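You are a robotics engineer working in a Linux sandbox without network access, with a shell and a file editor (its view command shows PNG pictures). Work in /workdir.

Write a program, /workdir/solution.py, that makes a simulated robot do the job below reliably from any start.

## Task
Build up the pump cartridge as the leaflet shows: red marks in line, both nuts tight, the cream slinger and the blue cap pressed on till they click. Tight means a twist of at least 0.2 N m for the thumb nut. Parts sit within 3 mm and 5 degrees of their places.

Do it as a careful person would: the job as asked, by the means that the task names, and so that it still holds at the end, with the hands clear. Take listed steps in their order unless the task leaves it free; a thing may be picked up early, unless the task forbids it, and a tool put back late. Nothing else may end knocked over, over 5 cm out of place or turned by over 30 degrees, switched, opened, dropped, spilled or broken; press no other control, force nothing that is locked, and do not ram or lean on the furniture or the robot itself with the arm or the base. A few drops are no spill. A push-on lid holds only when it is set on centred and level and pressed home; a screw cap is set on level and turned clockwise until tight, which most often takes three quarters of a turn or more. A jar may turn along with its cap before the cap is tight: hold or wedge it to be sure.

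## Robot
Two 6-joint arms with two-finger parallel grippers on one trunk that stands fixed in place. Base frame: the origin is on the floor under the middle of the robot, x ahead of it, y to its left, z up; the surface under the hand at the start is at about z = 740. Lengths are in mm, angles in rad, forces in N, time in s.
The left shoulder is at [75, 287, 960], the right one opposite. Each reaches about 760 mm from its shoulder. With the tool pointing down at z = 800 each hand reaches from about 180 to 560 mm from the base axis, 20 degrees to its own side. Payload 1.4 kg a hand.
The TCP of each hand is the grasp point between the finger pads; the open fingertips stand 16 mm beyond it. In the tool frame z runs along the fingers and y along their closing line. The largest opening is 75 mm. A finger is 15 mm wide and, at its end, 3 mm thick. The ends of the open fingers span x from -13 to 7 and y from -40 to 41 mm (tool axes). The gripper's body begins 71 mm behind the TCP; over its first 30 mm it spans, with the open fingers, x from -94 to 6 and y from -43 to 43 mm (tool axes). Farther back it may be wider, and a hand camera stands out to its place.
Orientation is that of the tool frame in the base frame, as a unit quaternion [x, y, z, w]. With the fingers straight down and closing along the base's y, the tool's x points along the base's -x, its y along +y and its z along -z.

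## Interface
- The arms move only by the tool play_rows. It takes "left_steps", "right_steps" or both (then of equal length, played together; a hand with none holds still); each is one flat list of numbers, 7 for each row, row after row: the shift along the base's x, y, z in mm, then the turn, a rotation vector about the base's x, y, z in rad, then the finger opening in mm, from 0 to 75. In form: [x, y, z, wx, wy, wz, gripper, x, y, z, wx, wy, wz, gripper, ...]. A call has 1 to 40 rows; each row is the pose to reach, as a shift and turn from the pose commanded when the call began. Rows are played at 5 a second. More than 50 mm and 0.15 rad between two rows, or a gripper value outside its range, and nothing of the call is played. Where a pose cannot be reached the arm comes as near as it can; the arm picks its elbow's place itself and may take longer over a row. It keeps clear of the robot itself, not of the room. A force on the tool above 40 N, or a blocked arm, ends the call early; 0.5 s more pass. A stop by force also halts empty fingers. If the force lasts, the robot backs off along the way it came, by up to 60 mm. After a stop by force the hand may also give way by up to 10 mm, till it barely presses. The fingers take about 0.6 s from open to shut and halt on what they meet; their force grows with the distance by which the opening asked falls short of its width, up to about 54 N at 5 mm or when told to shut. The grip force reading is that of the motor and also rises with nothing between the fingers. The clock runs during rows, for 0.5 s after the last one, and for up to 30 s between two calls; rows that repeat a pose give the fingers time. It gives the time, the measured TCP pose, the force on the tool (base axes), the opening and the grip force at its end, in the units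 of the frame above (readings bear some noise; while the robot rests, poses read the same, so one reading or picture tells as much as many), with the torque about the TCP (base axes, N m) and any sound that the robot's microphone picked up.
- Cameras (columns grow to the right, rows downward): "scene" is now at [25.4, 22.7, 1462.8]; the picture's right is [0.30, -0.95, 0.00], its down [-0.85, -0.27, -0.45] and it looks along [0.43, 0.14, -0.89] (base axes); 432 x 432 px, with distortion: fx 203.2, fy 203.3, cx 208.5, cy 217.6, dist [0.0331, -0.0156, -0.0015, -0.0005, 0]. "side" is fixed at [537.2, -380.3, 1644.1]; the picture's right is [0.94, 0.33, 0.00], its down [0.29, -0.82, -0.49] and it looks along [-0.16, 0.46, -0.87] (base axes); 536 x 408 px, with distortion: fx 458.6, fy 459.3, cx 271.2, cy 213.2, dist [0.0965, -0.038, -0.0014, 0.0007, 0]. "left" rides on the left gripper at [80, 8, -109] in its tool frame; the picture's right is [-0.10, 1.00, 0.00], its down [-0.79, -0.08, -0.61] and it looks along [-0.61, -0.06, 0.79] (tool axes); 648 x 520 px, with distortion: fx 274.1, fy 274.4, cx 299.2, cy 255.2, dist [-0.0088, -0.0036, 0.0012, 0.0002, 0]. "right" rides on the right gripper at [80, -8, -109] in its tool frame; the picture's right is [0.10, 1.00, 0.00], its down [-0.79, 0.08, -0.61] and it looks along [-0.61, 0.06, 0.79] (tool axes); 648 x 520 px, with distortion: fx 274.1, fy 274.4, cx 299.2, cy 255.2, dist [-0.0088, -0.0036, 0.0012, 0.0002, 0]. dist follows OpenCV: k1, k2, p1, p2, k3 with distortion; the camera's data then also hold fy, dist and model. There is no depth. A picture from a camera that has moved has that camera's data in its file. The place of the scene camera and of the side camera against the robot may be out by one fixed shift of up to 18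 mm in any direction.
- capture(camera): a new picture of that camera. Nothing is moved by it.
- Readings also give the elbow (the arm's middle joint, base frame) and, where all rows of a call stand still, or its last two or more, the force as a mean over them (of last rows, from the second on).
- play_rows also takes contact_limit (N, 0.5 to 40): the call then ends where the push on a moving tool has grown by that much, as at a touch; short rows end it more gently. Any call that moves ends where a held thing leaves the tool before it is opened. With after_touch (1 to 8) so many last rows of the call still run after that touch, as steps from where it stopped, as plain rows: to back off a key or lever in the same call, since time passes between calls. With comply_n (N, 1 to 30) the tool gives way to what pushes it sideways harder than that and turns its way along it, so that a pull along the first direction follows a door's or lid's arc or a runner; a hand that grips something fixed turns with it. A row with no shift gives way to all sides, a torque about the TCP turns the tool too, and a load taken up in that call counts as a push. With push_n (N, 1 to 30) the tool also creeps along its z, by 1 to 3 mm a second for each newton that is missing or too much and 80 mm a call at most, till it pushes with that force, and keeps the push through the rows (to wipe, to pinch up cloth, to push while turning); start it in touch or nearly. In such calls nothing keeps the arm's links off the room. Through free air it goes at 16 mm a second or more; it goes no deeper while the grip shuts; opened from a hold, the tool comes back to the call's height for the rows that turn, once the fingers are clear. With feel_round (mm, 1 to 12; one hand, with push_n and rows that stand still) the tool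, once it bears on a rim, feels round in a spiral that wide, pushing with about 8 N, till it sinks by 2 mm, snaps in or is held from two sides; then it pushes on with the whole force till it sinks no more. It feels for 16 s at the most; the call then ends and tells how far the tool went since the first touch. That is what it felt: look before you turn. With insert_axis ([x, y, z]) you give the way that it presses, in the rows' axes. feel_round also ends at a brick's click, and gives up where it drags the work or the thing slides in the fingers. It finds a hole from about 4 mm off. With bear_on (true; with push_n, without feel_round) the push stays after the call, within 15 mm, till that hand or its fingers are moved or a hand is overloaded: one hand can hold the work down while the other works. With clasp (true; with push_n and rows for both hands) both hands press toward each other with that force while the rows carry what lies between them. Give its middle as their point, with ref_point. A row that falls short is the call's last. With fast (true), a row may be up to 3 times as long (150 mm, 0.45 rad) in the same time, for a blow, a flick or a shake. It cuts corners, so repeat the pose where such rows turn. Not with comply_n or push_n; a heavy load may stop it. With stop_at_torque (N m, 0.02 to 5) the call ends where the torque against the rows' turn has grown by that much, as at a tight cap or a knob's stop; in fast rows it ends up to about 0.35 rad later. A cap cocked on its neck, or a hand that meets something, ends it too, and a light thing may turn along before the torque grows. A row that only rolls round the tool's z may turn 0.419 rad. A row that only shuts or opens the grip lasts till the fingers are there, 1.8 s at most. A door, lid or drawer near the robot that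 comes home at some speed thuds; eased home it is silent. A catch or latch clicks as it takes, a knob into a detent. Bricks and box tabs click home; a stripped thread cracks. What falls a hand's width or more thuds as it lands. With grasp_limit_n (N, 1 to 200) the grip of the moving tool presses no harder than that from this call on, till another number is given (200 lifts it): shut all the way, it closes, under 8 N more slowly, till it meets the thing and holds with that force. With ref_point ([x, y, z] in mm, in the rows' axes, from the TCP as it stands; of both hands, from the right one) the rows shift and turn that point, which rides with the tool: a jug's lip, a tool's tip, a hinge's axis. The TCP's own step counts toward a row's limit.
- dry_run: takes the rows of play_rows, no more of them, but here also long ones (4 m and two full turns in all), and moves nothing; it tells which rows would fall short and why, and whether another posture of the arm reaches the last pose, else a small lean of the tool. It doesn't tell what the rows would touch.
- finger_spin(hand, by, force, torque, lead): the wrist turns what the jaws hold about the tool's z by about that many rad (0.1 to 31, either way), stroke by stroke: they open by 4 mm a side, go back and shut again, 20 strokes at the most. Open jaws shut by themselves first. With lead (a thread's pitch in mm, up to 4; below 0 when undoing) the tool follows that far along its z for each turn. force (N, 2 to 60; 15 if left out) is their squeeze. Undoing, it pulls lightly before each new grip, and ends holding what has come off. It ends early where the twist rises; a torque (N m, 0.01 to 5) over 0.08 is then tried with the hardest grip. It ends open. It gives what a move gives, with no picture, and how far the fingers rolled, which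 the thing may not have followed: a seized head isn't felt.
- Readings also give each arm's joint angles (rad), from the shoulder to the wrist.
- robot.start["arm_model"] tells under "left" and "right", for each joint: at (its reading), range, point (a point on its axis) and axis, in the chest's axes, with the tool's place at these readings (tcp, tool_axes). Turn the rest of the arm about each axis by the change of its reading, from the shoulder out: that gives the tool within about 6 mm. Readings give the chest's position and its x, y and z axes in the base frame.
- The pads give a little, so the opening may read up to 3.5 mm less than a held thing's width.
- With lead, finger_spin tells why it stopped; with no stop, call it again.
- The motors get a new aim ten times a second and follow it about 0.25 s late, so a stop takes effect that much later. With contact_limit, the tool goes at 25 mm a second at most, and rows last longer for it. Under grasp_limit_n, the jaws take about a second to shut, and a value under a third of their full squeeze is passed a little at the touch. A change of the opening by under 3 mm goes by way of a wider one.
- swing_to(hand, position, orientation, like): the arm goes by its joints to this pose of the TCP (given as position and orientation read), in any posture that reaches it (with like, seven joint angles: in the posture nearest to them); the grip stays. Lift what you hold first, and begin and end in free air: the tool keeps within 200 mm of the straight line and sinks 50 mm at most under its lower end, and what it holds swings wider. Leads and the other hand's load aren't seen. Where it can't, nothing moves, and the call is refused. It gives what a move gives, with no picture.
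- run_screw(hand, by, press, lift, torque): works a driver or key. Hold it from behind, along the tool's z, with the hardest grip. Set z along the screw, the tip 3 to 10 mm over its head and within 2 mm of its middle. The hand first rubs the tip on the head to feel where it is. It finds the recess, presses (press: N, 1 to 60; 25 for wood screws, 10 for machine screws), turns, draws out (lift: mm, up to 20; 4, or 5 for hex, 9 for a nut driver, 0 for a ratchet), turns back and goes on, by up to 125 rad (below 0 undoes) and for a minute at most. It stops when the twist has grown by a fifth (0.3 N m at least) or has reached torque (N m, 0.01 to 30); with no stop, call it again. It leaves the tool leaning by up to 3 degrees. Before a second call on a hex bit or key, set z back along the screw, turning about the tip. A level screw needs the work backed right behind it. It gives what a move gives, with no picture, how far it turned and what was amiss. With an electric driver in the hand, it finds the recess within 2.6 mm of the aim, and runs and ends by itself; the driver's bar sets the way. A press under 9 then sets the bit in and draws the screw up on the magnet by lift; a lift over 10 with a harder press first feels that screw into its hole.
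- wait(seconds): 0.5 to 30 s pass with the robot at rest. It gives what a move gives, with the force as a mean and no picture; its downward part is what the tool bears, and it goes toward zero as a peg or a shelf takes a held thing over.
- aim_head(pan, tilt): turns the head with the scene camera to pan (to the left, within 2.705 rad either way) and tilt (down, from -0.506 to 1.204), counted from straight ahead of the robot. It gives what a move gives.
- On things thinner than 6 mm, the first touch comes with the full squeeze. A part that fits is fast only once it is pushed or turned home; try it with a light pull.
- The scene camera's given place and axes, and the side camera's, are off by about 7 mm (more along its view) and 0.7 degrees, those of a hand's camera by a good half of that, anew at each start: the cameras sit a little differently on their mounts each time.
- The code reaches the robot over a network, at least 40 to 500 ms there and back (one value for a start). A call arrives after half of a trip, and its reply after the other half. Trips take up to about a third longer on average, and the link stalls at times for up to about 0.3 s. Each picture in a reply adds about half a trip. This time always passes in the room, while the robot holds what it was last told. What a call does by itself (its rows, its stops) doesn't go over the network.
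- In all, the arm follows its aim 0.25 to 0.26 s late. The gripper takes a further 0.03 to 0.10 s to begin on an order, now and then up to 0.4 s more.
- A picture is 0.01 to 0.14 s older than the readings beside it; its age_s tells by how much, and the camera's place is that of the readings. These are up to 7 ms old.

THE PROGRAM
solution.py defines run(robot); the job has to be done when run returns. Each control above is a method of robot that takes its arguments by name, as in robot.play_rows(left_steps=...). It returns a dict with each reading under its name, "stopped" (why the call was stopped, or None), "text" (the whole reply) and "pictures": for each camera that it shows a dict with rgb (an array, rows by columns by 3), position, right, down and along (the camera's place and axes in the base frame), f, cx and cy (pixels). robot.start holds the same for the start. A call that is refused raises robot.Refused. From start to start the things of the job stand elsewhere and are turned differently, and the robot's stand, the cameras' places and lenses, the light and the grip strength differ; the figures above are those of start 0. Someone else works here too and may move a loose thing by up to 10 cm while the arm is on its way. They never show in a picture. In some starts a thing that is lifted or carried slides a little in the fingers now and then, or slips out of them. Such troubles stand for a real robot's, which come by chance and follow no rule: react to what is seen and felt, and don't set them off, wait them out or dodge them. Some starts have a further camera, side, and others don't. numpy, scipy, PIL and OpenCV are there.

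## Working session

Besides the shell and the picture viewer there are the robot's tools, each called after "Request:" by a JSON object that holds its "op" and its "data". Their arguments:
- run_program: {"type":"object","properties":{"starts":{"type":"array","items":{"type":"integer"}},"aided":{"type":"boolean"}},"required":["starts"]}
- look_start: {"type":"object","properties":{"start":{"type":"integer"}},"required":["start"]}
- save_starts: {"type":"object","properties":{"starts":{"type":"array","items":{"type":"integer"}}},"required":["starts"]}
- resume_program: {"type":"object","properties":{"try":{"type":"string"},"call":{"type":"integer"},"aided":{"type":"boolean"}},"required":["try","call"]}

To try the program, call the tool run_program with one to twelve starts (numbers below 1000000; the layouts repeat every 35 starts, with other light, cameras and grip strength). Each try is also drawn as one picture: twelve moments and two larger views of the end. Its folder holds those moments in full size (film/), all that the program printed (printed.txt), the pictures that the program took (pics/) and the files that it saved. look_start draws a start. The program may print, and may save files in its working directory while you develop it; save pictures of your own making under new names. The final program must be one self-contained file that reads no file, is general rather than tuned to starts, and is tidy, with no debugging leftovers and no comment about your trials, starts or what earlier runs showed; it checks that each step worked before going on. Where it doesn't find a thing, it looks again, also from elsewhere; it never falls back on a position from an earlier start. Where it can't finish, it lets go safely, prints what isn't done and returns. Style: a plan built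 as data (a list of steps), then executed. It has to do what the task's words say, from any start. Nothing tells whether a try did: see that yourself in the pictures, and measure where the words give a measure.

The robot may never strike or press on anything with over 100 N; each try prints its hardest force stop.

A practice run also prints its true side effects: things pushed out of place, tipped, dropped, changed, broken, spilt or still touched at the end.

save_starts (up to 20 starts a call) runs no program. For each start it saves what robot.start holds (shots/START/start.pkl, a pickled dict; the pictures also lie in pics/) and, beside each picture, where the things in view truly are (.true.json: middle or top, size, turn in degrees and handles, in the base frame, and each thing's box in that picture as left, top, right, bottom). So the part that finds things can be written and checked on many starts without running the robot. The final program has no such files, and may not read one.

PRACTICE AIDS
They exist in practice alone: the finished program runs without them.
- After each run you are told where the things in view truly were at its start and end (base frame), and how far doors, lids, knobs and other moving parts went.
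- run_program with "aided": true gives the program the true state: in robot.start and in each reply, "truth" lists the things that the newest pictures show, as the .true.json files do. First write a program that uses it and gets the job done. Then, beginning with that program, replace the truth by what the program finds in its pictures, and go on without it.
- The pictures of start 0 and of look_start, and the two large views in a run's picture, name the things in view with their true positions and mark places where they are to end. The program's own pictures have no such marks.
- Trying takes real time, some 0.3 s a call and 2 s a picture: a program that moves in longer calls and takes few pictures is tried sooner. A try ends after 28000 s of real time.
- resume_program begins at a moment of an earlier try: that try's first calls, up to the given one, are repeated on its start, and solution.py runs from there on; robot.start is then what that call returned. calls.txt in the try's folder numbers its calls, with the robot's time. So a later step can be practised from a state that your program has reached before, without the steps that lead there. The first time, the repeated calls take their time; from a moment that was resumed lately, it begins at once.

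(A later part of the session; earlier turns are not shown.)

Request:
{"op": "run_program", "data": {"starts": [316,319,322,326,329,330,333,334,324,325,327,216], "aided": true}}

```text
start 316: the program ran to its end; ended at 2070 s after 722 calls; force stops 0; side effects: none; picture: runs/041_start316/film.png
truly, at the start (base frame, mm): cartridge stand middle [566.0, 100.0, 794.0], turned -79.0 degrees; thick stator ring middle [415.0, 207.0, 751.0], turned -163.0 degrees; middle plate middle [505.0, 481.0, 760.0], turned 80.0 degrees; thin stator ring middle [557.0, 375.0, 763.0], turned 14.0 degrees; end cover middle [617.0, 547.0, 758.0], turned -122.0 degrees; tall rotor middle [545.0, 248.0, 766.0], turned 37.0 degrees; short rotor middle [663.0, 397.0, 762.0], turned -85.0 degrees; long vane middle [381.0, -90.0, 760.0], turned -90.0 degrees; short vane middle [598.0, -8.0, 748.0], turned 108.0 degrees; dowel pin middle [446.0, -90.0, 759.0], turned -90.0 degrees; clamp washer middle [446.0, -200.0, 764.0], turned -90.0 degrees; long vane middle [381.0, -145.0, 760.0], turned -90.0 degrees; short vane middle [449.0, 93.0, 748.0], turned 159.0 degrees; dowel pin middle [446.0, -145.0, 759.0], turned -90.0 degrees; clamp washer middle [446.0, -255.0, 764.0], turned -90.0 degrees; bearing bush middle [311.0, -194.0, 748.0], turned -18.0 degrees
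truly, at the end (base frame, mm): cartridge stand middle [537.0, 113.0, 794.0], turned -67.0 degrees; thick stator ring middle [538.0, 113.0, 785.0], turned -67.0 degrees; middle plate middle [537.0, 114.0, 801.0], turned -67.0 degrees; thin stator ring middle [538.0, 113.0, 814.0], turned -67.0 degrees; end cover middle [538.0, 113.0, 828.0], turned -67.0 degrees; tall rotor middle [537.0, 113.0, 789.0], turned 112.0 degrees; short rotor middle [537.0, 113.0, 828.0], turned -68.0 degrees; long vane middle [531.0, 128.0, 785.0], turned -67.0 degrees; dowel pin middle [542.0, 145.0, 775.0], turned 158.0 degrees; clamp washer middle [552.0, 76.0, 836.0], turned -151.0 degrees; long vane middle [543.0, 97.0, 785.0], turned -68.0 degrees; short vane middle [543.0, 99.0, 814.0], turned 113.0 degrees; dowel pin middle [563.0, 94.0, 775.0], turned -82.0 degrees; clamp washer middle [521.0, 150.0, 836.0], turned -97.0 degrees; bearing bush middle [537.0, 113.0, 833.0], turned 20.0 degrees; exhaust valve middle [558.0, 121.0, 835.0], turned 73.0 degrees

start 319: the program ran to its end; ended at 2142 s after 804 calls; force stops 1, the hardest at 40 N; side effects: none; picture: runs/041_start319/film.png
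truly, at the start (base frame, mm): cartridge stand middle [603.0, 111.0, 794.0], turned 69.0 degrees; thick stator ring middle [416.0, 378.0, 766.0], turned 92.0 degrees; middle plate middle [725.0, 582.0, 755.0], turned -179.0 degrees; thin stator ring middle [564.0, 603.0, 762.0], turned 93.0 degrees; end cover middle [426.0, 508.0, 761.0], turned -1.0 degrees; tall rotor middle [686.0, 378.0, 764.0], turned -146.0 degrees; short rotor middle [555.0, 478.0, 777.0], turned 108.0 degrees; long vane middle [431.0, -40.0, 760.0], turned -90.0 degrees; short vane middle [478.0, 196.0, 748.0], turned -126.0 degrees; dowel pin middle [496.0, -40.0, 759.0], turned -90.0 degrees; clamp washer middle [496.0, -150.0, 764.0], turned -90.0 degrees; long vane middle [431.0, -95.0, 760.0], turned -90.0 degrees; short vane middle [444.0, -339.0, 748.0], turned 79.0 degrees; dowel pin middle [496.0, -95.0, 759.0], turned -90.0 degrees; clamp washer middle [496.0, -205.0, 764.0], turned -90.0 degrees; bearing bush middle [675.0, 246.0, 748.0], turned -106.0 degrees
truly, at the end (base frame, mm): cartridge stand middle [408.0, -75.0, 780.0], turned 94.0 degrees; thick stator ring middle [399.0, -74.0, 782.0], turned 93.0 degrees; middle plate middle [414.0, -74.0, 777.0], turned -87.0 degrees; thin stator ring middle [427.0, -73.0, 773.0], turned 94.0 degrees; end cover middle [440.0, -72.0, 770.0], turned 94.0 degrees; tall rotor middle [403.0, -75.0, 781.0], turned 94.0 degrees; short rotor middle [440.0, -72.0, 768.0], turned 94.0 degrees; long vane middle [400.0, -91.0, 782.0], turned 94.0 degrees; clamp washer middle [445.0, -32.0, 768.0], turned 117.0 degrees; long vane middle [398.0, -59.0, 782.0], turned 94.0 degrees; short vane middle [428.0, -88.0, 772.0], turned -86.0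 degrees; clamp washer middle [455.0, -112.0, 765.0], turned 96.0 degrees; bearing bush middle [675.0, 246.0, 748.0], turned -106.0 degrees; exhaust valve middle [381.0, 280.0, 750.0], turned -164.0 degrees; thumb nut middle [456.0, -31.0, 764.0], turned -86.0 degrees; thumb nut middle [466.0, -112.0, 762.0], turned -86.0 degrees

start 322: the program ran to its end; ended at 1833 s after 694 calls; force stops 0; side effects: none; picture: runs/041_start322/film.png
truly, at the start (base frame, mm): cartridge stand middle [631.0, 74.0, 794.0], turned 80.0 degrees; thick stator ring middle [403.0, 140.0, 751.0], turned -24.0 degrees; middle plate middle [690.0, 438.0, 754.0], turned 9.0 degrees; thin stator ring middle [356.0, 554.0, 757.0], turned 40.0 degrees; end cover middle [418.0, 298.0, 761.0], turned -82.0 degrees; tall rotor middle [635.0, 209.0, 766.0], turned -176.0 degrees; short rotor middle [595.0, 428.0, 777.0], turned 92.0 degrees; long vane middle [431.0, -90.0, 760.0], turned -90.0 degrees; short vane middle [453.0, -379.0, 748.0], turned -125.0 degrees; dowel pin middle [496.0, -90.0, 759.0], turned -90.0 degrees; clamp washer middle [496.0, -200.0, 764.0], turned -90.0 degrees; long vane middle [431.0, -145.0, 760.0], turned -90.0 degrees; short vane middle [504.0, -358.0, 748.0], turned 0.0 degrees; dowel pin middle [496.0, -145.0, 759.0], turned -90.0 degrees; clamp washer middle [496.0, -255.0, 764.0], turned -90.0 degrees; bearing bush middle [595.0, -355.0, 748.0], turned 175.0 degrees
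truly, at the end (base frame, mm): cartridge stand middle [385.0, 85.0, 794.0], turned 110.0 degrees; thick stator ring middle [384.0, 85.0, 785.0], turned 110.0 degrees; middle plate middle [386.0, 84.0, 801.0], turned -70.0 degrees; thin stator ring middle [385.0, 85.0, 814.0], turned 110.0 degrees; end cover middle [384.0, 85.0, 828.0], turned 110.0 degrees; tall rotor middle [385.0, 85.0, 789.0], turned 110.0 degrees; short rotor middle [384.0, 85.0, 828.0], turned 110.0 degrees; clamp washer middle [371.0, 122.0, 836.0], turned 146.0 degrees; clamp washer middle [398.0, 46.0, 836.0], turned 66.0 degrees; bearing bush middle [384.0, 84.0, 833.0], turned -167.0 degrees; exhaust valve middle [364.0, 77.0, 835.0], turned -120.0 degrees; thumb nut middle [371.0, 123.0, 847.0], turned 29.0 degrees; thumb nut middle [399.0, 47.0, 847.0], turned 21.0 degrees; gas ballast cap middle [404.0, 92.0, 838.0], turned -4.0 degrees; oil slinger middle [384.0, 85.0, 848.0], turned 170.0 degrees; small parts board middle [536.0, -175.0, 751.0], turned -90.0 degrees

start 326: the program ran to its end; ended at 1827 s after 656 calls; force stops 0; side effects: none; picture: runs/041_start326/film.png
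truly, at the start (base frame, mm): cartridge stand middle [558.0, 165.0, 794.0], turned 171.0 degrees; thick stator ring middle [370.0, 303.0, 751.0], turned 172.0 degrees; middle plate middle [394.0, 613.0, 760.0], turned -86.0 degrees; thin stator ring middle [347.0, 464.0, 763.0], turned -128.0 degrees; end cover middle [510.0, 535.0, 761.0], turned 94.0 degrees; tall rotor middle [566.0, 296.0, 766.0], turned 7.0 degrees; short rotor middle [612.0, 502.0, 777.0], turned 141.0 degrees; long vane middle [381.0, 10.0, 760.0], turned -90.0 degrees; short vane middle [434.0, 107.0, 748.0], turned 34.0 degrees; dowel pin middle [446.0, 10.0, 759.0], turned -90.0 degrees; clamp washer middle [446.0, -100.0, 764.0], turned -90.0 degrees; long vane middle [381.0, -45.0, 760.0], turned -90.0 degrees; short vane middle [608.0, 77.0, 748.0], turned -114.0 degrees; dowel pin middle [446.0, -45.0, 759.0], turned -90.0 degrees; clamp washer middle [446.0, -155.0, 764.0], turned -90.0 degrees; bearing bush middle [644.0, 61.0, 748.0], turned 85.0 degrees
truly, at the end (base frame, mm): cartridge stand middle [519.0, 185.0, 794.0], turned 169.0 degrees; thick stator ring middle [519.0, 186.0, 785.0], turned 170.0 degrees; middle plate middle [520.0, 186.0, 801.0], turned 169.0 degrees; thin stator ring middle [518.0, 186.0, 814.0], turned 169.0 degrees; end cover middle [519.0, 186.0, 828.0], turned 169.0 degrees; tall rotor middle [519.0, 186.0, 789.0], turned -11.0 degrees; short rotor middle [519.0, 185.0, 828.0], turned 169.0 degrees; clamp washer middle [479.0, 193.0, 836.0], turned -65.0 degrees; clamp washer middle [559.0, 178.0, 836.0], turned -47.0 degrees; bearing bush middle [519.0, 186.0, 833.0], turned 156.0 degrees; exhaust valve middle [516.0, 165.0, 835.0], turned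 -50.0 degrees; thumb nut middle [559.0, 178.0, 847.0], turned -112.0 degrees; thumb nut middle [479.0, 193.0, 847.0], turned 3.0 degrees; gas ballast cap middle [523.0, 207.0, 838.0], turned -75.0 degrees; oil slinger middle [519.0, 185.0, 848.0], turned 98.0 degrees; small parts board middle [486.0, -75.0, 751.0], turned -90.0 degrees

start 329: the program ran to its end; ended at 2145 s after 789 calls; force stops 0; side effects: none; picture: runs/041_start329/film.png
truly, at the start (base frame, mm): cartridge stand middle [616.0, 75.0, 794.0], turned 178.0 degrees; thick stator ring middle [405.0, 385.0, 766.0], turned 174.0 degrees; middle plate middle [541.0, 402.0, 760.0], turned 173.0 degrees; thin stator ring middle [627.0, 497.0, 763.0], turned 166.0 degrees; end cover middle [390.0, 212.0, 746.0], turned 93.0 degrees; tall rotor middle [533.0, 206.0, 766.0], turned 6.0 degrees; short rotor middle [519.0, 312.0, 777.0], turned 148.0 degrees; long vane middle [431.0, -90.0, 760.0], turned -90.0 degrees; short vane middle [349.0, -174.0, 748.0], turned 90.0 degrees; dowel pin middle [496.0, -90.0, 759.0], turned -90.0 degrees; clamp washer middle [496.0, -200.0, 764.0], turned -90.0 degrees; long vane middle [431.0, -145.0, 760.0], turned -90.0 degrees; short vane middle [716.0, -90.0, 748.0], turned -54.0 degrees; dowel pin middle [496.0, -145.0, 759.0], turned -90.0 degrees; clamp washer middle [496.0, -255.0, 764.0], turned -90.0 degrees; bearing bush middle [483.0, 112.0, 748.0], turned 8.0 degrees
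truly, at the end (base frame, mm): cartridge stand middle [407.0, 61.0, 794.0], turned -142.0 degrees; thick stator ring middle [408.0, 61.0, 785.0], turned -142.0 degrees; middle plate middle [407.0, 61.0, 801.0], turned -142.0 degrees; thin stator ring middle [408.0, 61.0, 814.0], turned -142.0 degrees; end cover middle [408.0, 61.0, 828.0], turned -143.0 degrees; tall rotor middle [408.0, 61.0, 789.0], turned 38.0 degrees; short rotor middle [408.0, 61.0, 828.0], turned -142.0 degrees; long vane middle [394.0, 51.0, 785.0], turned -142.0 degrees; short vane middle [394.0, 50.0, 814.0], turned 36.0 degrees; clamp washer middle [375.0, 37.0, 836.0], turned 53.0 degrees; long vane middle [420.0, 70.0, 785.0], turned -143.0 degrees; short vane middle [712.0, -80.0, 742.0], turned -54.0 degrees; clamp washer middle [439.0, 85.0, 836.0], turned -156.0 degrees; bearing bush middle [408.0, 61.0, 833.0], turned -51.0 degrees; exhaust valve middle [421.0, 44.0, 835.0], turned -124.0 degrees; thumb nut middle [375.0, 36.0, 847.0], turned -130.0 degrees

start 330: the program ran to its end; ended at 2561 s after 885 calls; force stops 0; side effects: none; picture: runs/041_start330/film.png
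truly, at the start (base frame, mm): cartridge stand middle [611.0, 284.0, 794.0], turned 8.0 degrees; thick stator ring middle [411.0, 299.0, 751.0], turned 162.0 degrees; middle plate middle [672.0, 474.0, 757.0], turned 80.0 degrees; thin stator ring middle [424.0, 623.0, 763.0], turned 173.0 degrees; end cover middle [475.0, 176.0, 746.0], turned 93.0 degrees; tall rotor middle [566.0, 763.0, 766.0], turned 54.0 degrees; short rotor middle [473.0, 388.0, 769.0], turned -17.0 degrees; long vane middle [431.0, 60.0, 760.0], turned -90.0 degrees; short vane middle [566.0, 191.0, 748.0], turned -50.0 degrees; dowel pin middle [496.0, 60.0, 759.0], turned -90.0 degrees; clamp washer middle [496.0, -50.0, 764.0], turned -90.0 degrees; long vane middle [431.0, 5.0, 760.0], turned -90.0 degrees; short vane middle [356.0, 84.0, 748.0], turned -142.0 degrees; dowel pin middle [496.0, 5.0, 759.0], turned -90.0 degrees; clamp washer middle [496.0, -105.0, 764.0], turned -90.0 degrees; bearing bush middle [452.0, -191.0, 748.0], turned 41.0 degrees
truly, at the end (base frame, mm): cartridge stand middle [567.0, 281.0, 794.0], turned 7.0 degrees; thick stator ring middle [568.0, 281.0, 785.0], turned 7.0 degrees; middle plate middle [568.0, 281.0, 801.0], turned 7.0 degrees; thin stator ring middle [568.0, 282.0, 814.0], turned 8.0 degrees; end cover middle [566.0, 281.0, 828.0], turned 8.0 degrees; tall rotor middle [567.0, 281.0, 789.0], turned 7.0 degrees; short rotor middle [568.0, 281.0, 828.0], turned 5.0 degrees; long vane middle [585.0, 283.0, 785.0], turned 7.0 degrees; clamp washer middle [607.0, 287.0, 836.0], turned -42.0 degrees; short vane middle [585.0, 283.0, 814.0], turned -174.0 degrees; clamp washer middle [527.0, 276.0, 836.0], turned -82.0 degrees; bearing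 bush middle [567.0, 281.0, 833.0], turned 113.0 degrees; exhaust valve middle [564.0, 303.0, 835.0], turned 32.0 degrees; thumb nut middle [527.0, 276.0, 847.0], turned -70.0 degrees; thumb nut middle [608.0, 286.0, 847.0], turned 154.0 degrees; gas ballast cap middle [569.0, 260.0, 838.0], turned -30.0 degrees

start 333: the program ran to its end; ended at 2086 s after 735 calls; force stops 0; side effects: none; picture: runs/041_start333/film.png
truly, at the start (base frame, mm): cartridge stand middle [594.0, 178.0, 794.0], turned -133.0 degrees; thick stator ring middle [404.0, 578.0, 763.0], turned -117.0 degrees; middle plate middle [397.0, 456.0, 760.0], turned -157.0 degrees; thin stator ring middle [615.0, 620.0, 757.0], turned -92.0 degrees; end cover middle [390.0, 255.0, 746.0], turned -122.0 degrees; tall rotor middle [506.0, 664.0, 766.0], turned -69.0 degrees; short rotor middle [646.0, 443.0, 777.0], turned -85.0 degrees; long vane middle [449.0, -42.0, 760.0], turned -91.0 degrees; short vane middle [396.0, 86.0, 748.0], turned -111.0 degrees; dowel pin middle [514.0, -43.0, 759.0], turned -91.0 degrees; clamp washer middle [512.0, -153.0, 764.0], turned -91.0 degrees; long vane middle [448.0, -97.0, 760.0], turned -91.0 degrees; short vane middle [429.0, 116.0, 748.0], turned 170.0 degrees; dowel pin middle [513.0, -98.0, 759.0], turned -91.0 degrees; clamp washer middle [511.0, -208.0, 764.0], turned -91.0 degrees; bearing bush middle [524.0, -343.0, 748.0], turned -121.0 degrees
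truly, at the end (base frame, mm): cartridge stand middle [553.0, 182.0, 794.0], turned -136.0 degrees; thick stator ring middle [554.0, 182.0, 785.0], turned -136.0 degrees; middle plate middle [553.0, 182.0, 801.0], turned -136.0 degrees; thin stator ring middle [553.0, 182.0, 814.0], turned -136.0 degrees; end cover middle [554.0, 182.0, 828.0], turned -136.0 degrees; tall rotor middle [553.0, 182.0, 789.0], turned -135.0 degrees; short rotor middle [553.0, 182.0, 828.0], turned -135.0 degrees; long vane middle [542.0, 171.0, 785.0], turned 44.0 degrees; short vane middle [565.0, 193.0, 814.0], turned 45.0 degrees; dowel pin middle [545.0, 151.0, 775.0], turned 164.0 degrees; clamp washer middle [524.0, 153.0, 836.0], turned -17.0 degrees; long vane middle [564.0, 193.0, 785.0], turned 46.0 degrees; short vane middle [542.0, 171.0, 814.0], turned -135.0 degrees; dowel pin middle [585.0, 189.0, 775.0], turned -90.0 degrees; clamp washer middle [582.0, 210.0, 836.0], turned 15.0 degrees; bearing bush middle [554.0, 182.0, 833.0], turned -108.0 degrees

start 334: the program ran to its end; ended at 2323 s after 763 calls; force stops 0; side effects: none; picture: runs/041_start334/film.png
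truly, at the start (base frame, mm): cartridge stand middle [566.0, 116.0, 794.0], turned 52.0 degrees; thick stator ring middle [394.0, 255.0, 761.0], turned 142.0 degrees; middle plate middle [524.0, 515.0, 760.0], turned 172.0 degrees; thin stator ring middle [526.0, 378.0, 763.0], turned -88.0 degrees; end cover middle [396.0, 97.0, 746.0], turned -65.0 degrees; tall rotor middle [673.0, 542.0, 764.0], turned 11.0 degrees; short rotor middle [431.0, 352.0, 777.0], turned 71.0 degrees; long vane middle [381.0, -90.0, 760.0], turned -90.0 degrees; short vane middle [410.0, -326.0, 748.0], turned 151.0 degrees; dowel pin middle [446.0, -90.0, 759.0], turned -90.0 degrees; clamp washer middle [446.0, -200.0, 764.0], turned -90.0 degrees; long vane middle [381.0, -145.0, 760.0], turned -90.0 degrees; short vane middle [303.0, -126.0, 748.0], turned -29.0 degrees; dowel pin middle [446.0, -145.0, 759.0], turned -90.0 degrees; clamp washer middle [446.0, -255.0, 764.0], turned -90.0 degrees; bearing bush middle [313.0, -238.0, 748.0], turned -14.0 degrees
truly, at the end (base frame, mm): cartridge stand middle [534.0, 140.0, 794.0], turned 40.0 degrees; thick stator ring middle [533.0, 140.0, 785.0], turned 40.0 degrees; middle plate middle [533.0, 140.0, 801.0], turned -140.0 degrees; thin stator ring middle [533.0, 140.0, 814.0], turned 40.0 degrees; end cover middle [534.0, 140.0, 828.0], turned 40.0 degrees; tall rotor middle [534.0, 141.0, 789.0], turned -140.0 degrees; short rotor middle [534.0, 140.0, 828.0], turned 39.0 degrees; long vane middle [546.0, 151.0, 785.0], turned 40.0 degrees; short vane middle [522.0, 131.0, 814.0], turned -140.0 degrees; clamp washer middle [564.0, 166.0, 836.0], turned -35.0 degrees; long vane middle [522.0, 131.0, 785.0], turned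 40.0 degrees; clamp washer middle [503.0, 114.0, 836.0], turned -133.0 degrees; bearing bush middle [534.0, 140.0, 833.0], turned 36.0 degrees; exhaust valve middle [520.0, 156.0, 835.0], turned 12.0 degrees; thumb nut middle [564.0, 167.0, 847.0], turned -12.0 degrees; thumb nut middle [503.0, 114.0, 847.0], turned 142.0 degrees

start 324: the program ran to its end; ended at 2262 s after 709 calls; force stops 0; side effects: none; picture: runs/041_start324/film.png
truly, at the start (base frame, mm): cartridge stand middle [524.0, 35.0, 794.0], turned 15.0 degrees; thick stator ring middle [275.0, 302.0, 766.0], turned 163.0 degrees; middle plate middle [326.0, 552.0, 755.0], turned 44.0 degrees; thin stator ring middle [296.0, 444.0, 763.0], turned -4.0 degrees; end cover middle [570.0, 491.0, 755.0], turned 92.0 degrees; tall rotor middle [671.0, 376.0, 766.0], turned 6.0 degrees; short rotor middle [468.0, 461.0, 777.0], turned -113.0 degrees; long vane middle [331.0, -90.0, 760.0], turned -90.0 degrees; short vane middle [428.0, 145.0, 748.0], turned -101.0 degrees; dowel pin middle [396.0, -90.0, 759.0], turned -90.0 degrees; clamp washer middle [396.0, -200.0, 764.0], turned -90.0 degrees; long vane middle [331.0, -145.0, 760.0], turned -90.0 degrees; short vane middle [237.0, 12.0, 748.0], turned 111.0 degrees; dowel pin middle [396.0, -145.0, 759.0], turned -90.0 degrees; clamp washer middle [396.0, -255.0, 764.0], turned -90.0 degrees; bearing bush middle [625.0, -174.0, 748.0], turned 106.0 degrees
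truly, at the end (base frame, mm): cartridge stand middle [485.0, 49.0, 794.0], turned 13.0 degrees; thick stator ring middle [485.0, 50.0, 785.0], turned 13.0 degrees; middle plate middle [485.0, 49.0, 801.0], turned 14.0 degrees; thin stator ring middle [485.0, 50.0, 814.0], turned 13.0 degrees; end cover middle [486.0, 49.0, 828.0], turned 13.0 degrees; tall rotor middle [485.0, 50.0, 789.0], turned 13.0 degrees; short rotor middle [485.0, 49.0, 828.0], turned -167.0 degrees; clamp washer middle [445.0, 40.0, 836.0], turned -77.0 degrees; clamp washer middle [525.0, 59.0, 836.0], turned 31.0 degrees; bearing bush middle [485.0, 49.0, 833.0], turned 132.0 degrees; exhaust valve middle [481.0, 69.0, 835.0], turned 145.0 degrees; thumb nut middle [524.0, 59.0, 847.0], turned -126.0 degrees; thumb nut middle [445.0, 40.0, 847.0], turned 102.0 degrees; gas ballast cap middle [491.0, 28.0, 838.0], turned 77.0 degrees; oil slinger middle [485.0, 49.0, 848.0], turned 90.0 degrees; cartridge leaflet middle [732.0, 106.0, 873.0], turned -89.0 degrees

start 325: the program ran to its end; ended at 1905 s after 693 calls; force stops 0; side effects: none; picture: runs/041_start325/film.png
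truly, at the start (base frame, mm): cartridge stand middle [526.0, 184.0, 794.0], turned -84.0 degrees; thick stator ring middle [305.0, 539.0, 759.0], turned -81.0 degrees; middle plate middle [379.0, 256.0, 745.0], turned 140.0 degrees; thin stator ring middle [434.0, 613.0, 763.0], turned 117.0 degrees; end cover middle [423.0, 469.0, 761.0], turned -177.0 degrees; tall rotor middle [643.0, 222.0, 766.0], turned -137.0 degrees; short rotor middle [668.0, 533.0, 755.0], turned -155.0 degrees; long vane middle [381.0, -40.0, 760.0], turned -90.0 degrees; short vane middle [559.0, 40.0, 748.0], turned -118.0 degrees; dowel pin middle [446.0, -40.0, 759.0], turned -90.0 degrees; clamp washer middle [446.0, -150.0, 764.0], turned -90.0 degrees; long vane middle [381.0, -95.0, 760.0], turned -90.0 degrees; short vane middle [580.0, -295.0, 748.0], turned -74.0 degrees; dowel pin middle [446.0, -95.0, 759.0], turned -90.0 degrees; clamp washer middle [446.0, -205.0, 764.0], turned -90.0 degrees; bearing bush middle [502.0, 38.0, 748.0], turned 89.0 degrees
truly, at the end (base frame, mm): cartridge stand middle [485.0, 198.0, 794.0], turned -79.0 degrees; thick stator ring middle [485.0, 197.0, 785.0], turned -79.0 degrees; middle plate middle [486.0, 197.0, 801.0], turned 101.0 degrees; thin stator ring middle [485.0, 198.0, 814.0], turned -79.0 degrees; end cover middle [486.0, 197.0, 828.0], turned -79.0 degrees; tall rotor middle [485.0, 198.0, 789.0], turned -79.0 degrees; short rotor middle [485.0, 198.0, 828.0], turned 100.0 degrees; long vane middle [488.0, 181.0, 785.0], turned -77.0 degrees; short vane middle [482.0, 214.0, 814.0], turned 99.0 degrees; dowel pin middle [507.0, 174.0, 775.0], turned -79.0 degrees; clamp washer middle [493.0, 157.0, 836.0], turned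 -179.0 degrees; long vane middle [482.0, 213.0, 785.0], turned -79.0 degrees; clamp washer middle [477.0, 237.0, 836.0], turned -125.0 degrees; bearing bush middle [485.0, 198.0, 833.0], turned -94.0 degrees; exhaust valve middle [507.0, 202.0, 835.0], turned 117.0 degrees; thumb nut middle [477.0, 237.0, 847.0], turned 70.0 degrees

start 327: the program ran to its end; ended at 2067 s after 733 calls; force stops 0; side effects: none; picture: runs/041_start327/film.png
truly, at the start (base frame, mm): cartridge stand middle [498.0, 97.0, 794.0], turned -16.0 degrees; thick stator ring middle [351.0, 348.0, 766.0], turned 41.0 degrees; middle plate middle [406.0, 529.0, 760.0], turned -22.0 degrees; thin stator ring middle [279.0, 570.0, 758.0], turned -57.0 degrees; end cover middle [589.0, 439.0, 754.0], turned -84.0 degrees; tall rotor middle [580.0, 556.0, 764.0], turned 34.0 degrees; short rotor middle [491.0, 423.0, 777.0], turned 19.0 degrees; long vane middle [346.0, -82.0, 760.0], turned -92.0 degrees; short vane middle [401.0, -10.0, 748.0], turned -113.0 degrees; dowel pin middle [411.0, -85.0, 759.0], turned -92.0 degrees; clamp washer middle [407.0, -195.0, 764.0], turned -92.0 degrees; long vane middle [344.0, -137.0, 760.0], turned -92.0 degrees; short vane middle [290.0, 115.0, 748.0], turned -135.0 degrees; dowel pin middle [409.0, -140.0, 759.0], turned -92.0 degrees; clamp washer middle [404.0, -250.0, 764.0], turned -92.0 degrees; bearing bush middle [264.0, -275.0, 748.0], turned 119.0 degrees
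truly, at the end (base frame, mm): cartridge stand middle [461.0, 110.0, 794.0], turned -17.0 degrees; thick stator ring middle [461.0, 110.0, 785.0], turned -17.0 degrees; middle plate middle [462.0, 110.0, 801.0], turned -17.0 degrees; thin stator ring middle [461.0, 109.0, 814.0], turned -17.0 degrees; end cover middle [461.0, 110.0, 828.0], turned -17.0 degrees; tall rotor middle [461.0, 110.0, 789.0], turned -17.0 degrees; short rotor middle [461.0, 110.0, 828.0], turned 163.0 degrees; long vane middle [476.0, 105.0, 785.0], turned -16.0 degrees; clamp washer middle [500.0, 98.0, 836.0], turned -18.0 degrees; clamp washer middle [423.0, 122.0, 836.0], turned -61.0 degrees; bearing bush middle [461.0, 110.0, 833.0], turned -107.0 degrees; exhaust valve middle [467.0, 131.0, 835.0], turned -107.0 degrees; thumb nut middle [422.0, 122.0, 847.0], turned 59.0 degrees; thumb nut middle [500.0, 98.0, 847.0], turned 127.0 degrees; gas ballast cap middle [455.0, 90.0, 838.0], turned 26.0 degrees; oil slinger middle [461.0, 110.0, 848.0], turned 88.0 degrees

start 216: the program ran to its end; ended at 1960 s after 702 calls; force stops 0; side effects: none; picture: runs/041_start216/film.png
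truly, at the start (base frame, mm): cartridge stand middle [496.0, 224.0, 794.0], turned -7.0 degrees; thick stator ring middle [392.0, 455.0, 766.0], turned -87.0 degrees; middle plate middle [399.0, 560.0, 760.0], turned 177.0 degrees; thin stator ring middle [338.0, 314.0, 748.0], turned -138.0 degrees; end cover middle [593.0, 399.0, 760.0], turned -145.0 degrees; tall rotor middle [472.0, 678.0, 764.0], turned 56.0 degrees; short rotor middle [582.0, 537.0, 777.0], turned -40.0 degrees; long vane middle [381.0, 10.0, 760.0], turned -90.0 degrees; short vane middle [542.0, 95.0, 748.0], turned -87.0 degrees; dowel pin middle [446.0, 10.0, 759.0], turned -90.0 degrees; clamp washer middle [446.0, -100.0, 764.0], turned -90.0 degrees; long vane middle [381.0, -45.0, 760.0], turned -90.0 degrees; short vane middle [538.0, -283.0, 748.0], turned -23.0 degrees; dowel pin middle [446.0, -45.0, 759.0], turned -90.0 degrees; clamp washer middle [446.0, -155.0, 764.0], turned -90.0 degrees; bearing bush middle [490.0, -312.0, 748.0], turned 129.0 degrees
truly, at the end (base frame, mm): cartridge stand middle [496.0, 224.0, 794.0], turned -8.0 degrees; thick stator ring middle [497.0, 224.0, 785.0], turned -8.0 degrees; middle plate middle [497.0, 225.0, 801.0], turned 173.0 degrees; thin stator ring middle [496.0, 224.0, 814.0], turned -7.0 degrees; end cover middle [497.0, 224.0, 828.0], turned -7.0 degrees; tall rotor middle [496.0, 224.0, 789.0], turned -6.0 degrees; short rotor middle [497.0, 225.0, 828.0], turned -6.0 degrees; clamp washer middle [537.0, 219.0, 836.0], turned -125.0 degrees; bearing bush middle [497.0, 224.0, 833.0], turned 176.0 degrees; exhaust valve middle [499.0, 245.0, 835.0], turned 125.0 degrees; thumb nut middle [456.0, 229.0, 847.0], turned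 164.0 degrees; thumb nut middle [537.0, 219.0, 847.0], turned 166.0 degrees; gas ballast cap middle [494.0, 202.0, 838.0], turned -140.0 degrees; oil slinger middle [497.0, 225.0, 848.0], turned 103.0 degrees; cartridge leaflet middle [821.0, 180.0, 873.0], turned -91.0 degrees; castings board middle [483.0, 527.0, 747.0], turned -87.0 degrees
```

```bash
cd /workdir; wc -l src/*; python dev/sm.py '041*' 2>&1 | cut -c1-200 | head -120
```

```text
     8 src/0_head.txt
   272 src/a_geometry.py
   116 src/b_robot.py
   142 src/c_parts.py
   182 src/d_vision.py
   270 src/e_world.py
   256 src/f_find.py
   198 src/g_clear.py
   200 src/h_hands.py
   270 src/i_grips.py
   251 src/j_survey.py
   281 src/k_handle.py
   532 src/m_job.py
    19 src/z_run.py
  2997 total
## 041_start216: 63 sv; 368 [12+] left arm cannot go straight there; 472 TQ x2; 602 !snap x2; 702 end real 2589s cpu 283s; 
## 041_start316: 81 sv; 516 TQ x3; 649 !snap x2; 722 end real 2665s cpu 254s; 
## 041_start319: 69 sv; 210 SLIP+thud; 369 SLIP x2; 627 TQ; 658 !left hand out of reach, approached as far as the arm can: row 9 (row 9: the arm would meet; 658 [15+] left arm fell short; 663 !left ha
## 041_start322: 51 sv; 485 TQ x3; 636 !snap x2; 694 end real 2444s cpu 243s; 
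## 041_start324: 63 sv; 341 [11+] fingers, 0.0 mm apart, missed end cover; 500 TQ x3; 636 !snap x2; 709 end real 2806s cpu 309s; 
## 041_start325: 57 sv; 500 TQ x3; 635 !snap x2; 693 end real 2415s cpu 221s; 
## 041_start326: 39 sv; 354 [12+] left arm cannot go straight there; 456 TQ x3; 600 !snap x2; 656 end real 2307s cpu 187s; 
## 041_start327: 69 sv; 347 [10+] something is in way of short vane x2; 546 TQ x3; 674 !snap x2; 733 end real 2613s cpu 289s; 
## 041_start329: 51 sv; 357 [10+] right arm cannot go straight there; 380 [10+] no hand can get at it x2; 424 [10+]GAVE UP short vane ('no hand can get at it'); 557 TQ x3; 683 [16+] bearing bush does 
## 041_start330: 57 sv; 104 [stand+] dowel pin does not go home; 251 [6+] fingers, 0.2 mm apart, missed middle plate; 272 SLIP x3; 593 TQ x3; 636 SLIP; 698 TQ x2; 809 !snap x2; 885 end real 3130s cpu 
## 041_start333: 51 sv; 462 TQ x3; 645 !snap x2; 678 [19+] red valve is not where it was; 735 end real 2808s cpu 233s; 
## 041_start334: 87 sv; 94 !stopped in row 10 (right hand): the arm was blocked;  stopped in row 10 (right hand): the ; 96 [survey+] stopped in row 10 (right hand): arm was blocked; commanded pose is 
```

```bash
cd /workdir/dev; ./lf 041_start319 540 720 " see " | cut -c1-260 | head -120
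```

```text
 542 line_up [1.1s]
 544 tap 14 aim [0 0] [-0.4 -0.3 12.8] [0.1 -0.5 9] F [-1 1.6 -0.3] 
 545 lower [0.4 -0.5 6.2] lean 37 left 
 550 inspect [0.58 1.62] [549, 550] [([40, -0.1], 94, -54, 0)] 
 550 ==== checkpoint 13 washer real 1911s cpu 286s
 550 choose_grip washer at [496 -206 762] cost 2.39 right w=18.0 lean=37 [4.3s]
 556 close_on 15.9 of 18.0 
 565 line_up [1.3s]
 567 tap 14 aim [0 0] [-0.1 -0.3 9] [0.4 0.3 8.2] F [0.3 0.7 -0.2] 
 568 lower [0 -0.1 4.3] lean 38 right 
 573 inspect [0.54 1.38] [572, 573] [([40, -0.1], 94, -54, 0), ([-41.4, -0.1], 94, -24, 0)] 
 573 ==== checkpoint 14 washer real 1972s cpu 293s
 573 choose_grip thumb nut at [537 -105 755] cost 1.28 left w=24.5 lean=37 [2.9s]
 580 close_on 24.3 of 24.5 
 587 line_up 
 589 tap 10 aim [0 0] [0 -0.9 9.5] [-0.7 -0.4 7.3] F [-1.7 0.6 -1.5] 
 589 lower [-0.7 -0.4 7.3] lean 37 left 
 592 start_thread 6.8 
 595 stroke left 6.7 2.9 [1.3s]
 595 stroke right -4.0 0.8 
 627 !! play_rows stopped in row 24 (left hand): the torque grew by the amount asked; the commanded pose is now the measured one ['stopped in row 24 (
 635 is_tight True [19, 27, 24, 29, 31, 36] 24.6 yaw [-163] [179]
 637 tighten [2.5s]
 638 inspect [0.65 2.75] [638] [([40, -0.1], 98, 178, 0)] 
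 638 ==== checkpoint 15 thumb nut real 2257s cpu 301s
 638 choose_grip thumb nut at [495 -254 753] cost 2.16 right w=24.5 lean=36 [3.7s]
 644 close_on 23.3 of 24.5 
 654 line_up [1.3s]
 656 tap 10 aim [0 0] [-0.4 -0.4 9.5] [0.3 0.1 6.9] F [0 0.2 0.1] 
 656 lower [0.3 0.1 6.9] lean 55 right 
 658 !! play_rows None ['left hand out of reach, approached as far as the arm can: row 9 (row 9: the arm would meet the other arm; short by 13.0 mm an
 658 start_thread TROUBLE the left arm fell short
 658 PRINT trying again: the left arm fell short
 663 !! play_rows None ['left hand out of reach, approached as far as the arm can: row 4 (row 4: the arm would meet the other arm; short by 7.0 mm and
 664 !! play_rows None ['left hand out of reach, approached as far as the arm can: row 1 (row 1: the arm would meet the other arm; short by 8.0 mm and
 665 !! play_rows None ['left hand out of reach, approached as far as the arm can: row 1 (row 1: the arm would meet the other arm; short by 5.0 mm and
 665 line_up TROUBLE the left arm fell short
 665 PRINT trying again: the left arm fell short
 669 !! play_rows None ['left hand out of reach, approached as far as the arm can: row 2 (row 2: the arm would meet the other arm; short by 9.0 mm and
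 669 PRINT trying again: the left arm fell short
 670 !! play_rows None ['right hand out of reach, approached as far as the arm can: row 1 (row 1: the arm would meet the other arm; short by 3.0 mm an
 670 GAVE UP thumb nut Stopped('the right arm fell short')
 671 !! play_rows None ['right hand out of reach, approached as far as the arm can: row 1 (row 1: the arm would meet the other arm; short by 5.0 mm an
 671 ==== checkpoint 16 thumb nut real 2374s cpu 307s
 672 !! play_rows None ['right hand out of reach, approached as far as the arm can: row 1 (row 1: the arm would meet the other arm; short by 19.0 mm a
 672 set_down TROUBLE the right arm fell short
 672 PRINT trying again: the right arm fell short
 673 !! play_rows None ['right hand out of reach, approached as far as the arm can: row 1 (row 1: the arm would meet the other arm; short by 4.0 mm an
 673 PRINT trying again: the right arm fell short
 674 !! play_rows None ['right hand out of reach, approached as far as the arm can: row 1 (row 1: the arm would meet the other arm; short by 5.0 mm an
 674 PRINT trying again: the right arm fell short
 675 !! play_rows None ['right hand out of reach, approached as far as the arm can: row 1 (row 1: the arm would meet the other arm; short by 5.0 mm an
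 675 GAVE UP bearing bush Stopped('the right arm fell short')
 676 !! play_rows None ['right hand out of reach, approached as far as the arm can: row 1 (row 1: the arm would meet the other arm; short by 5.0 mm an
 676 ==== checkpoint 17 bearing bush real 2387s cpu 308s
 676 ==== checkpoint 18 slinger real 2387s cpu 308s
 677 !! play_rows None ['right hand out of reach, approached as far as the arm can: row 1 (row 1: the arm would meet the other arm; short by 17.0 mm a
 677 set_down TROUBLE the right arm fell short
 677 PRINT trying again: the right arm fell short
 678 !! play_rows None ['right hand out of reach, approached as far as the arm can: row 1 (row 1: the arm would meet the other arm; short by 5.0 mm an
 678 PRINT trying again: the right arm fell short
 679 !! play_rows None ['right hand out of reach, approached as far as the arm can: row 1 (row 1: the arm would meet the other arm; short by 5.0 mm an
 679 PRINT trying again: the right arm fell short
 680 !! play_rows None ['right hand out of reach, approached as far as the arm can: row 1 (row 1: the arm would meet the other arm; short by 5.0 mm an
 680 GAVE UP blue cap Stopped('the right arm fell short')
 681 !! play_rows None ['right hand out of reach, approached as far as the arm can: row 1 (row 1: the arm would meet the other arm; short by 5.0 mm an
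 681 ==== checkpoint 19 blue cap real 2399s cpu 308s
 687 set_down [461 -313 765] 
 689 follow_tray 
 691 follow_tray 
 693 follow_tray 
 693 identify [495 -310 775] thumb nut -0.13 tilt 180 proof 0 
 695 follow_tray 
 699 follow_tray 
 699 identify [495 -302.5 775] thumb nut -0.05 tilt 0 proof 0 
 699 identify [487.5 -280 762] thumb nut -0.04 tilt 0 proof 0 
 703 follow_tray 
 705 follow_tray 
 705 identify [507.5 -325 749] thumb nut 0.20 tilt 74 proof 0 
 705 identify [530 -285 775] thumb nut -0.16 tilt 0 proof 0 
 707 follow_tray 
 709 follow_tray 
 711 identify [497.5 -315 749] thumb nut 0.07 tilt 0 proof 0 
 711 identify [520 -327.5 749] thumb nut -0.12 tilt 180 proof 0 
 715 follow_tray 
 717 follow_tray 
 717 identify [495 -315 775] thumb nut -0.09 tilt 180 proof 0 
 719 follow_tray 
```

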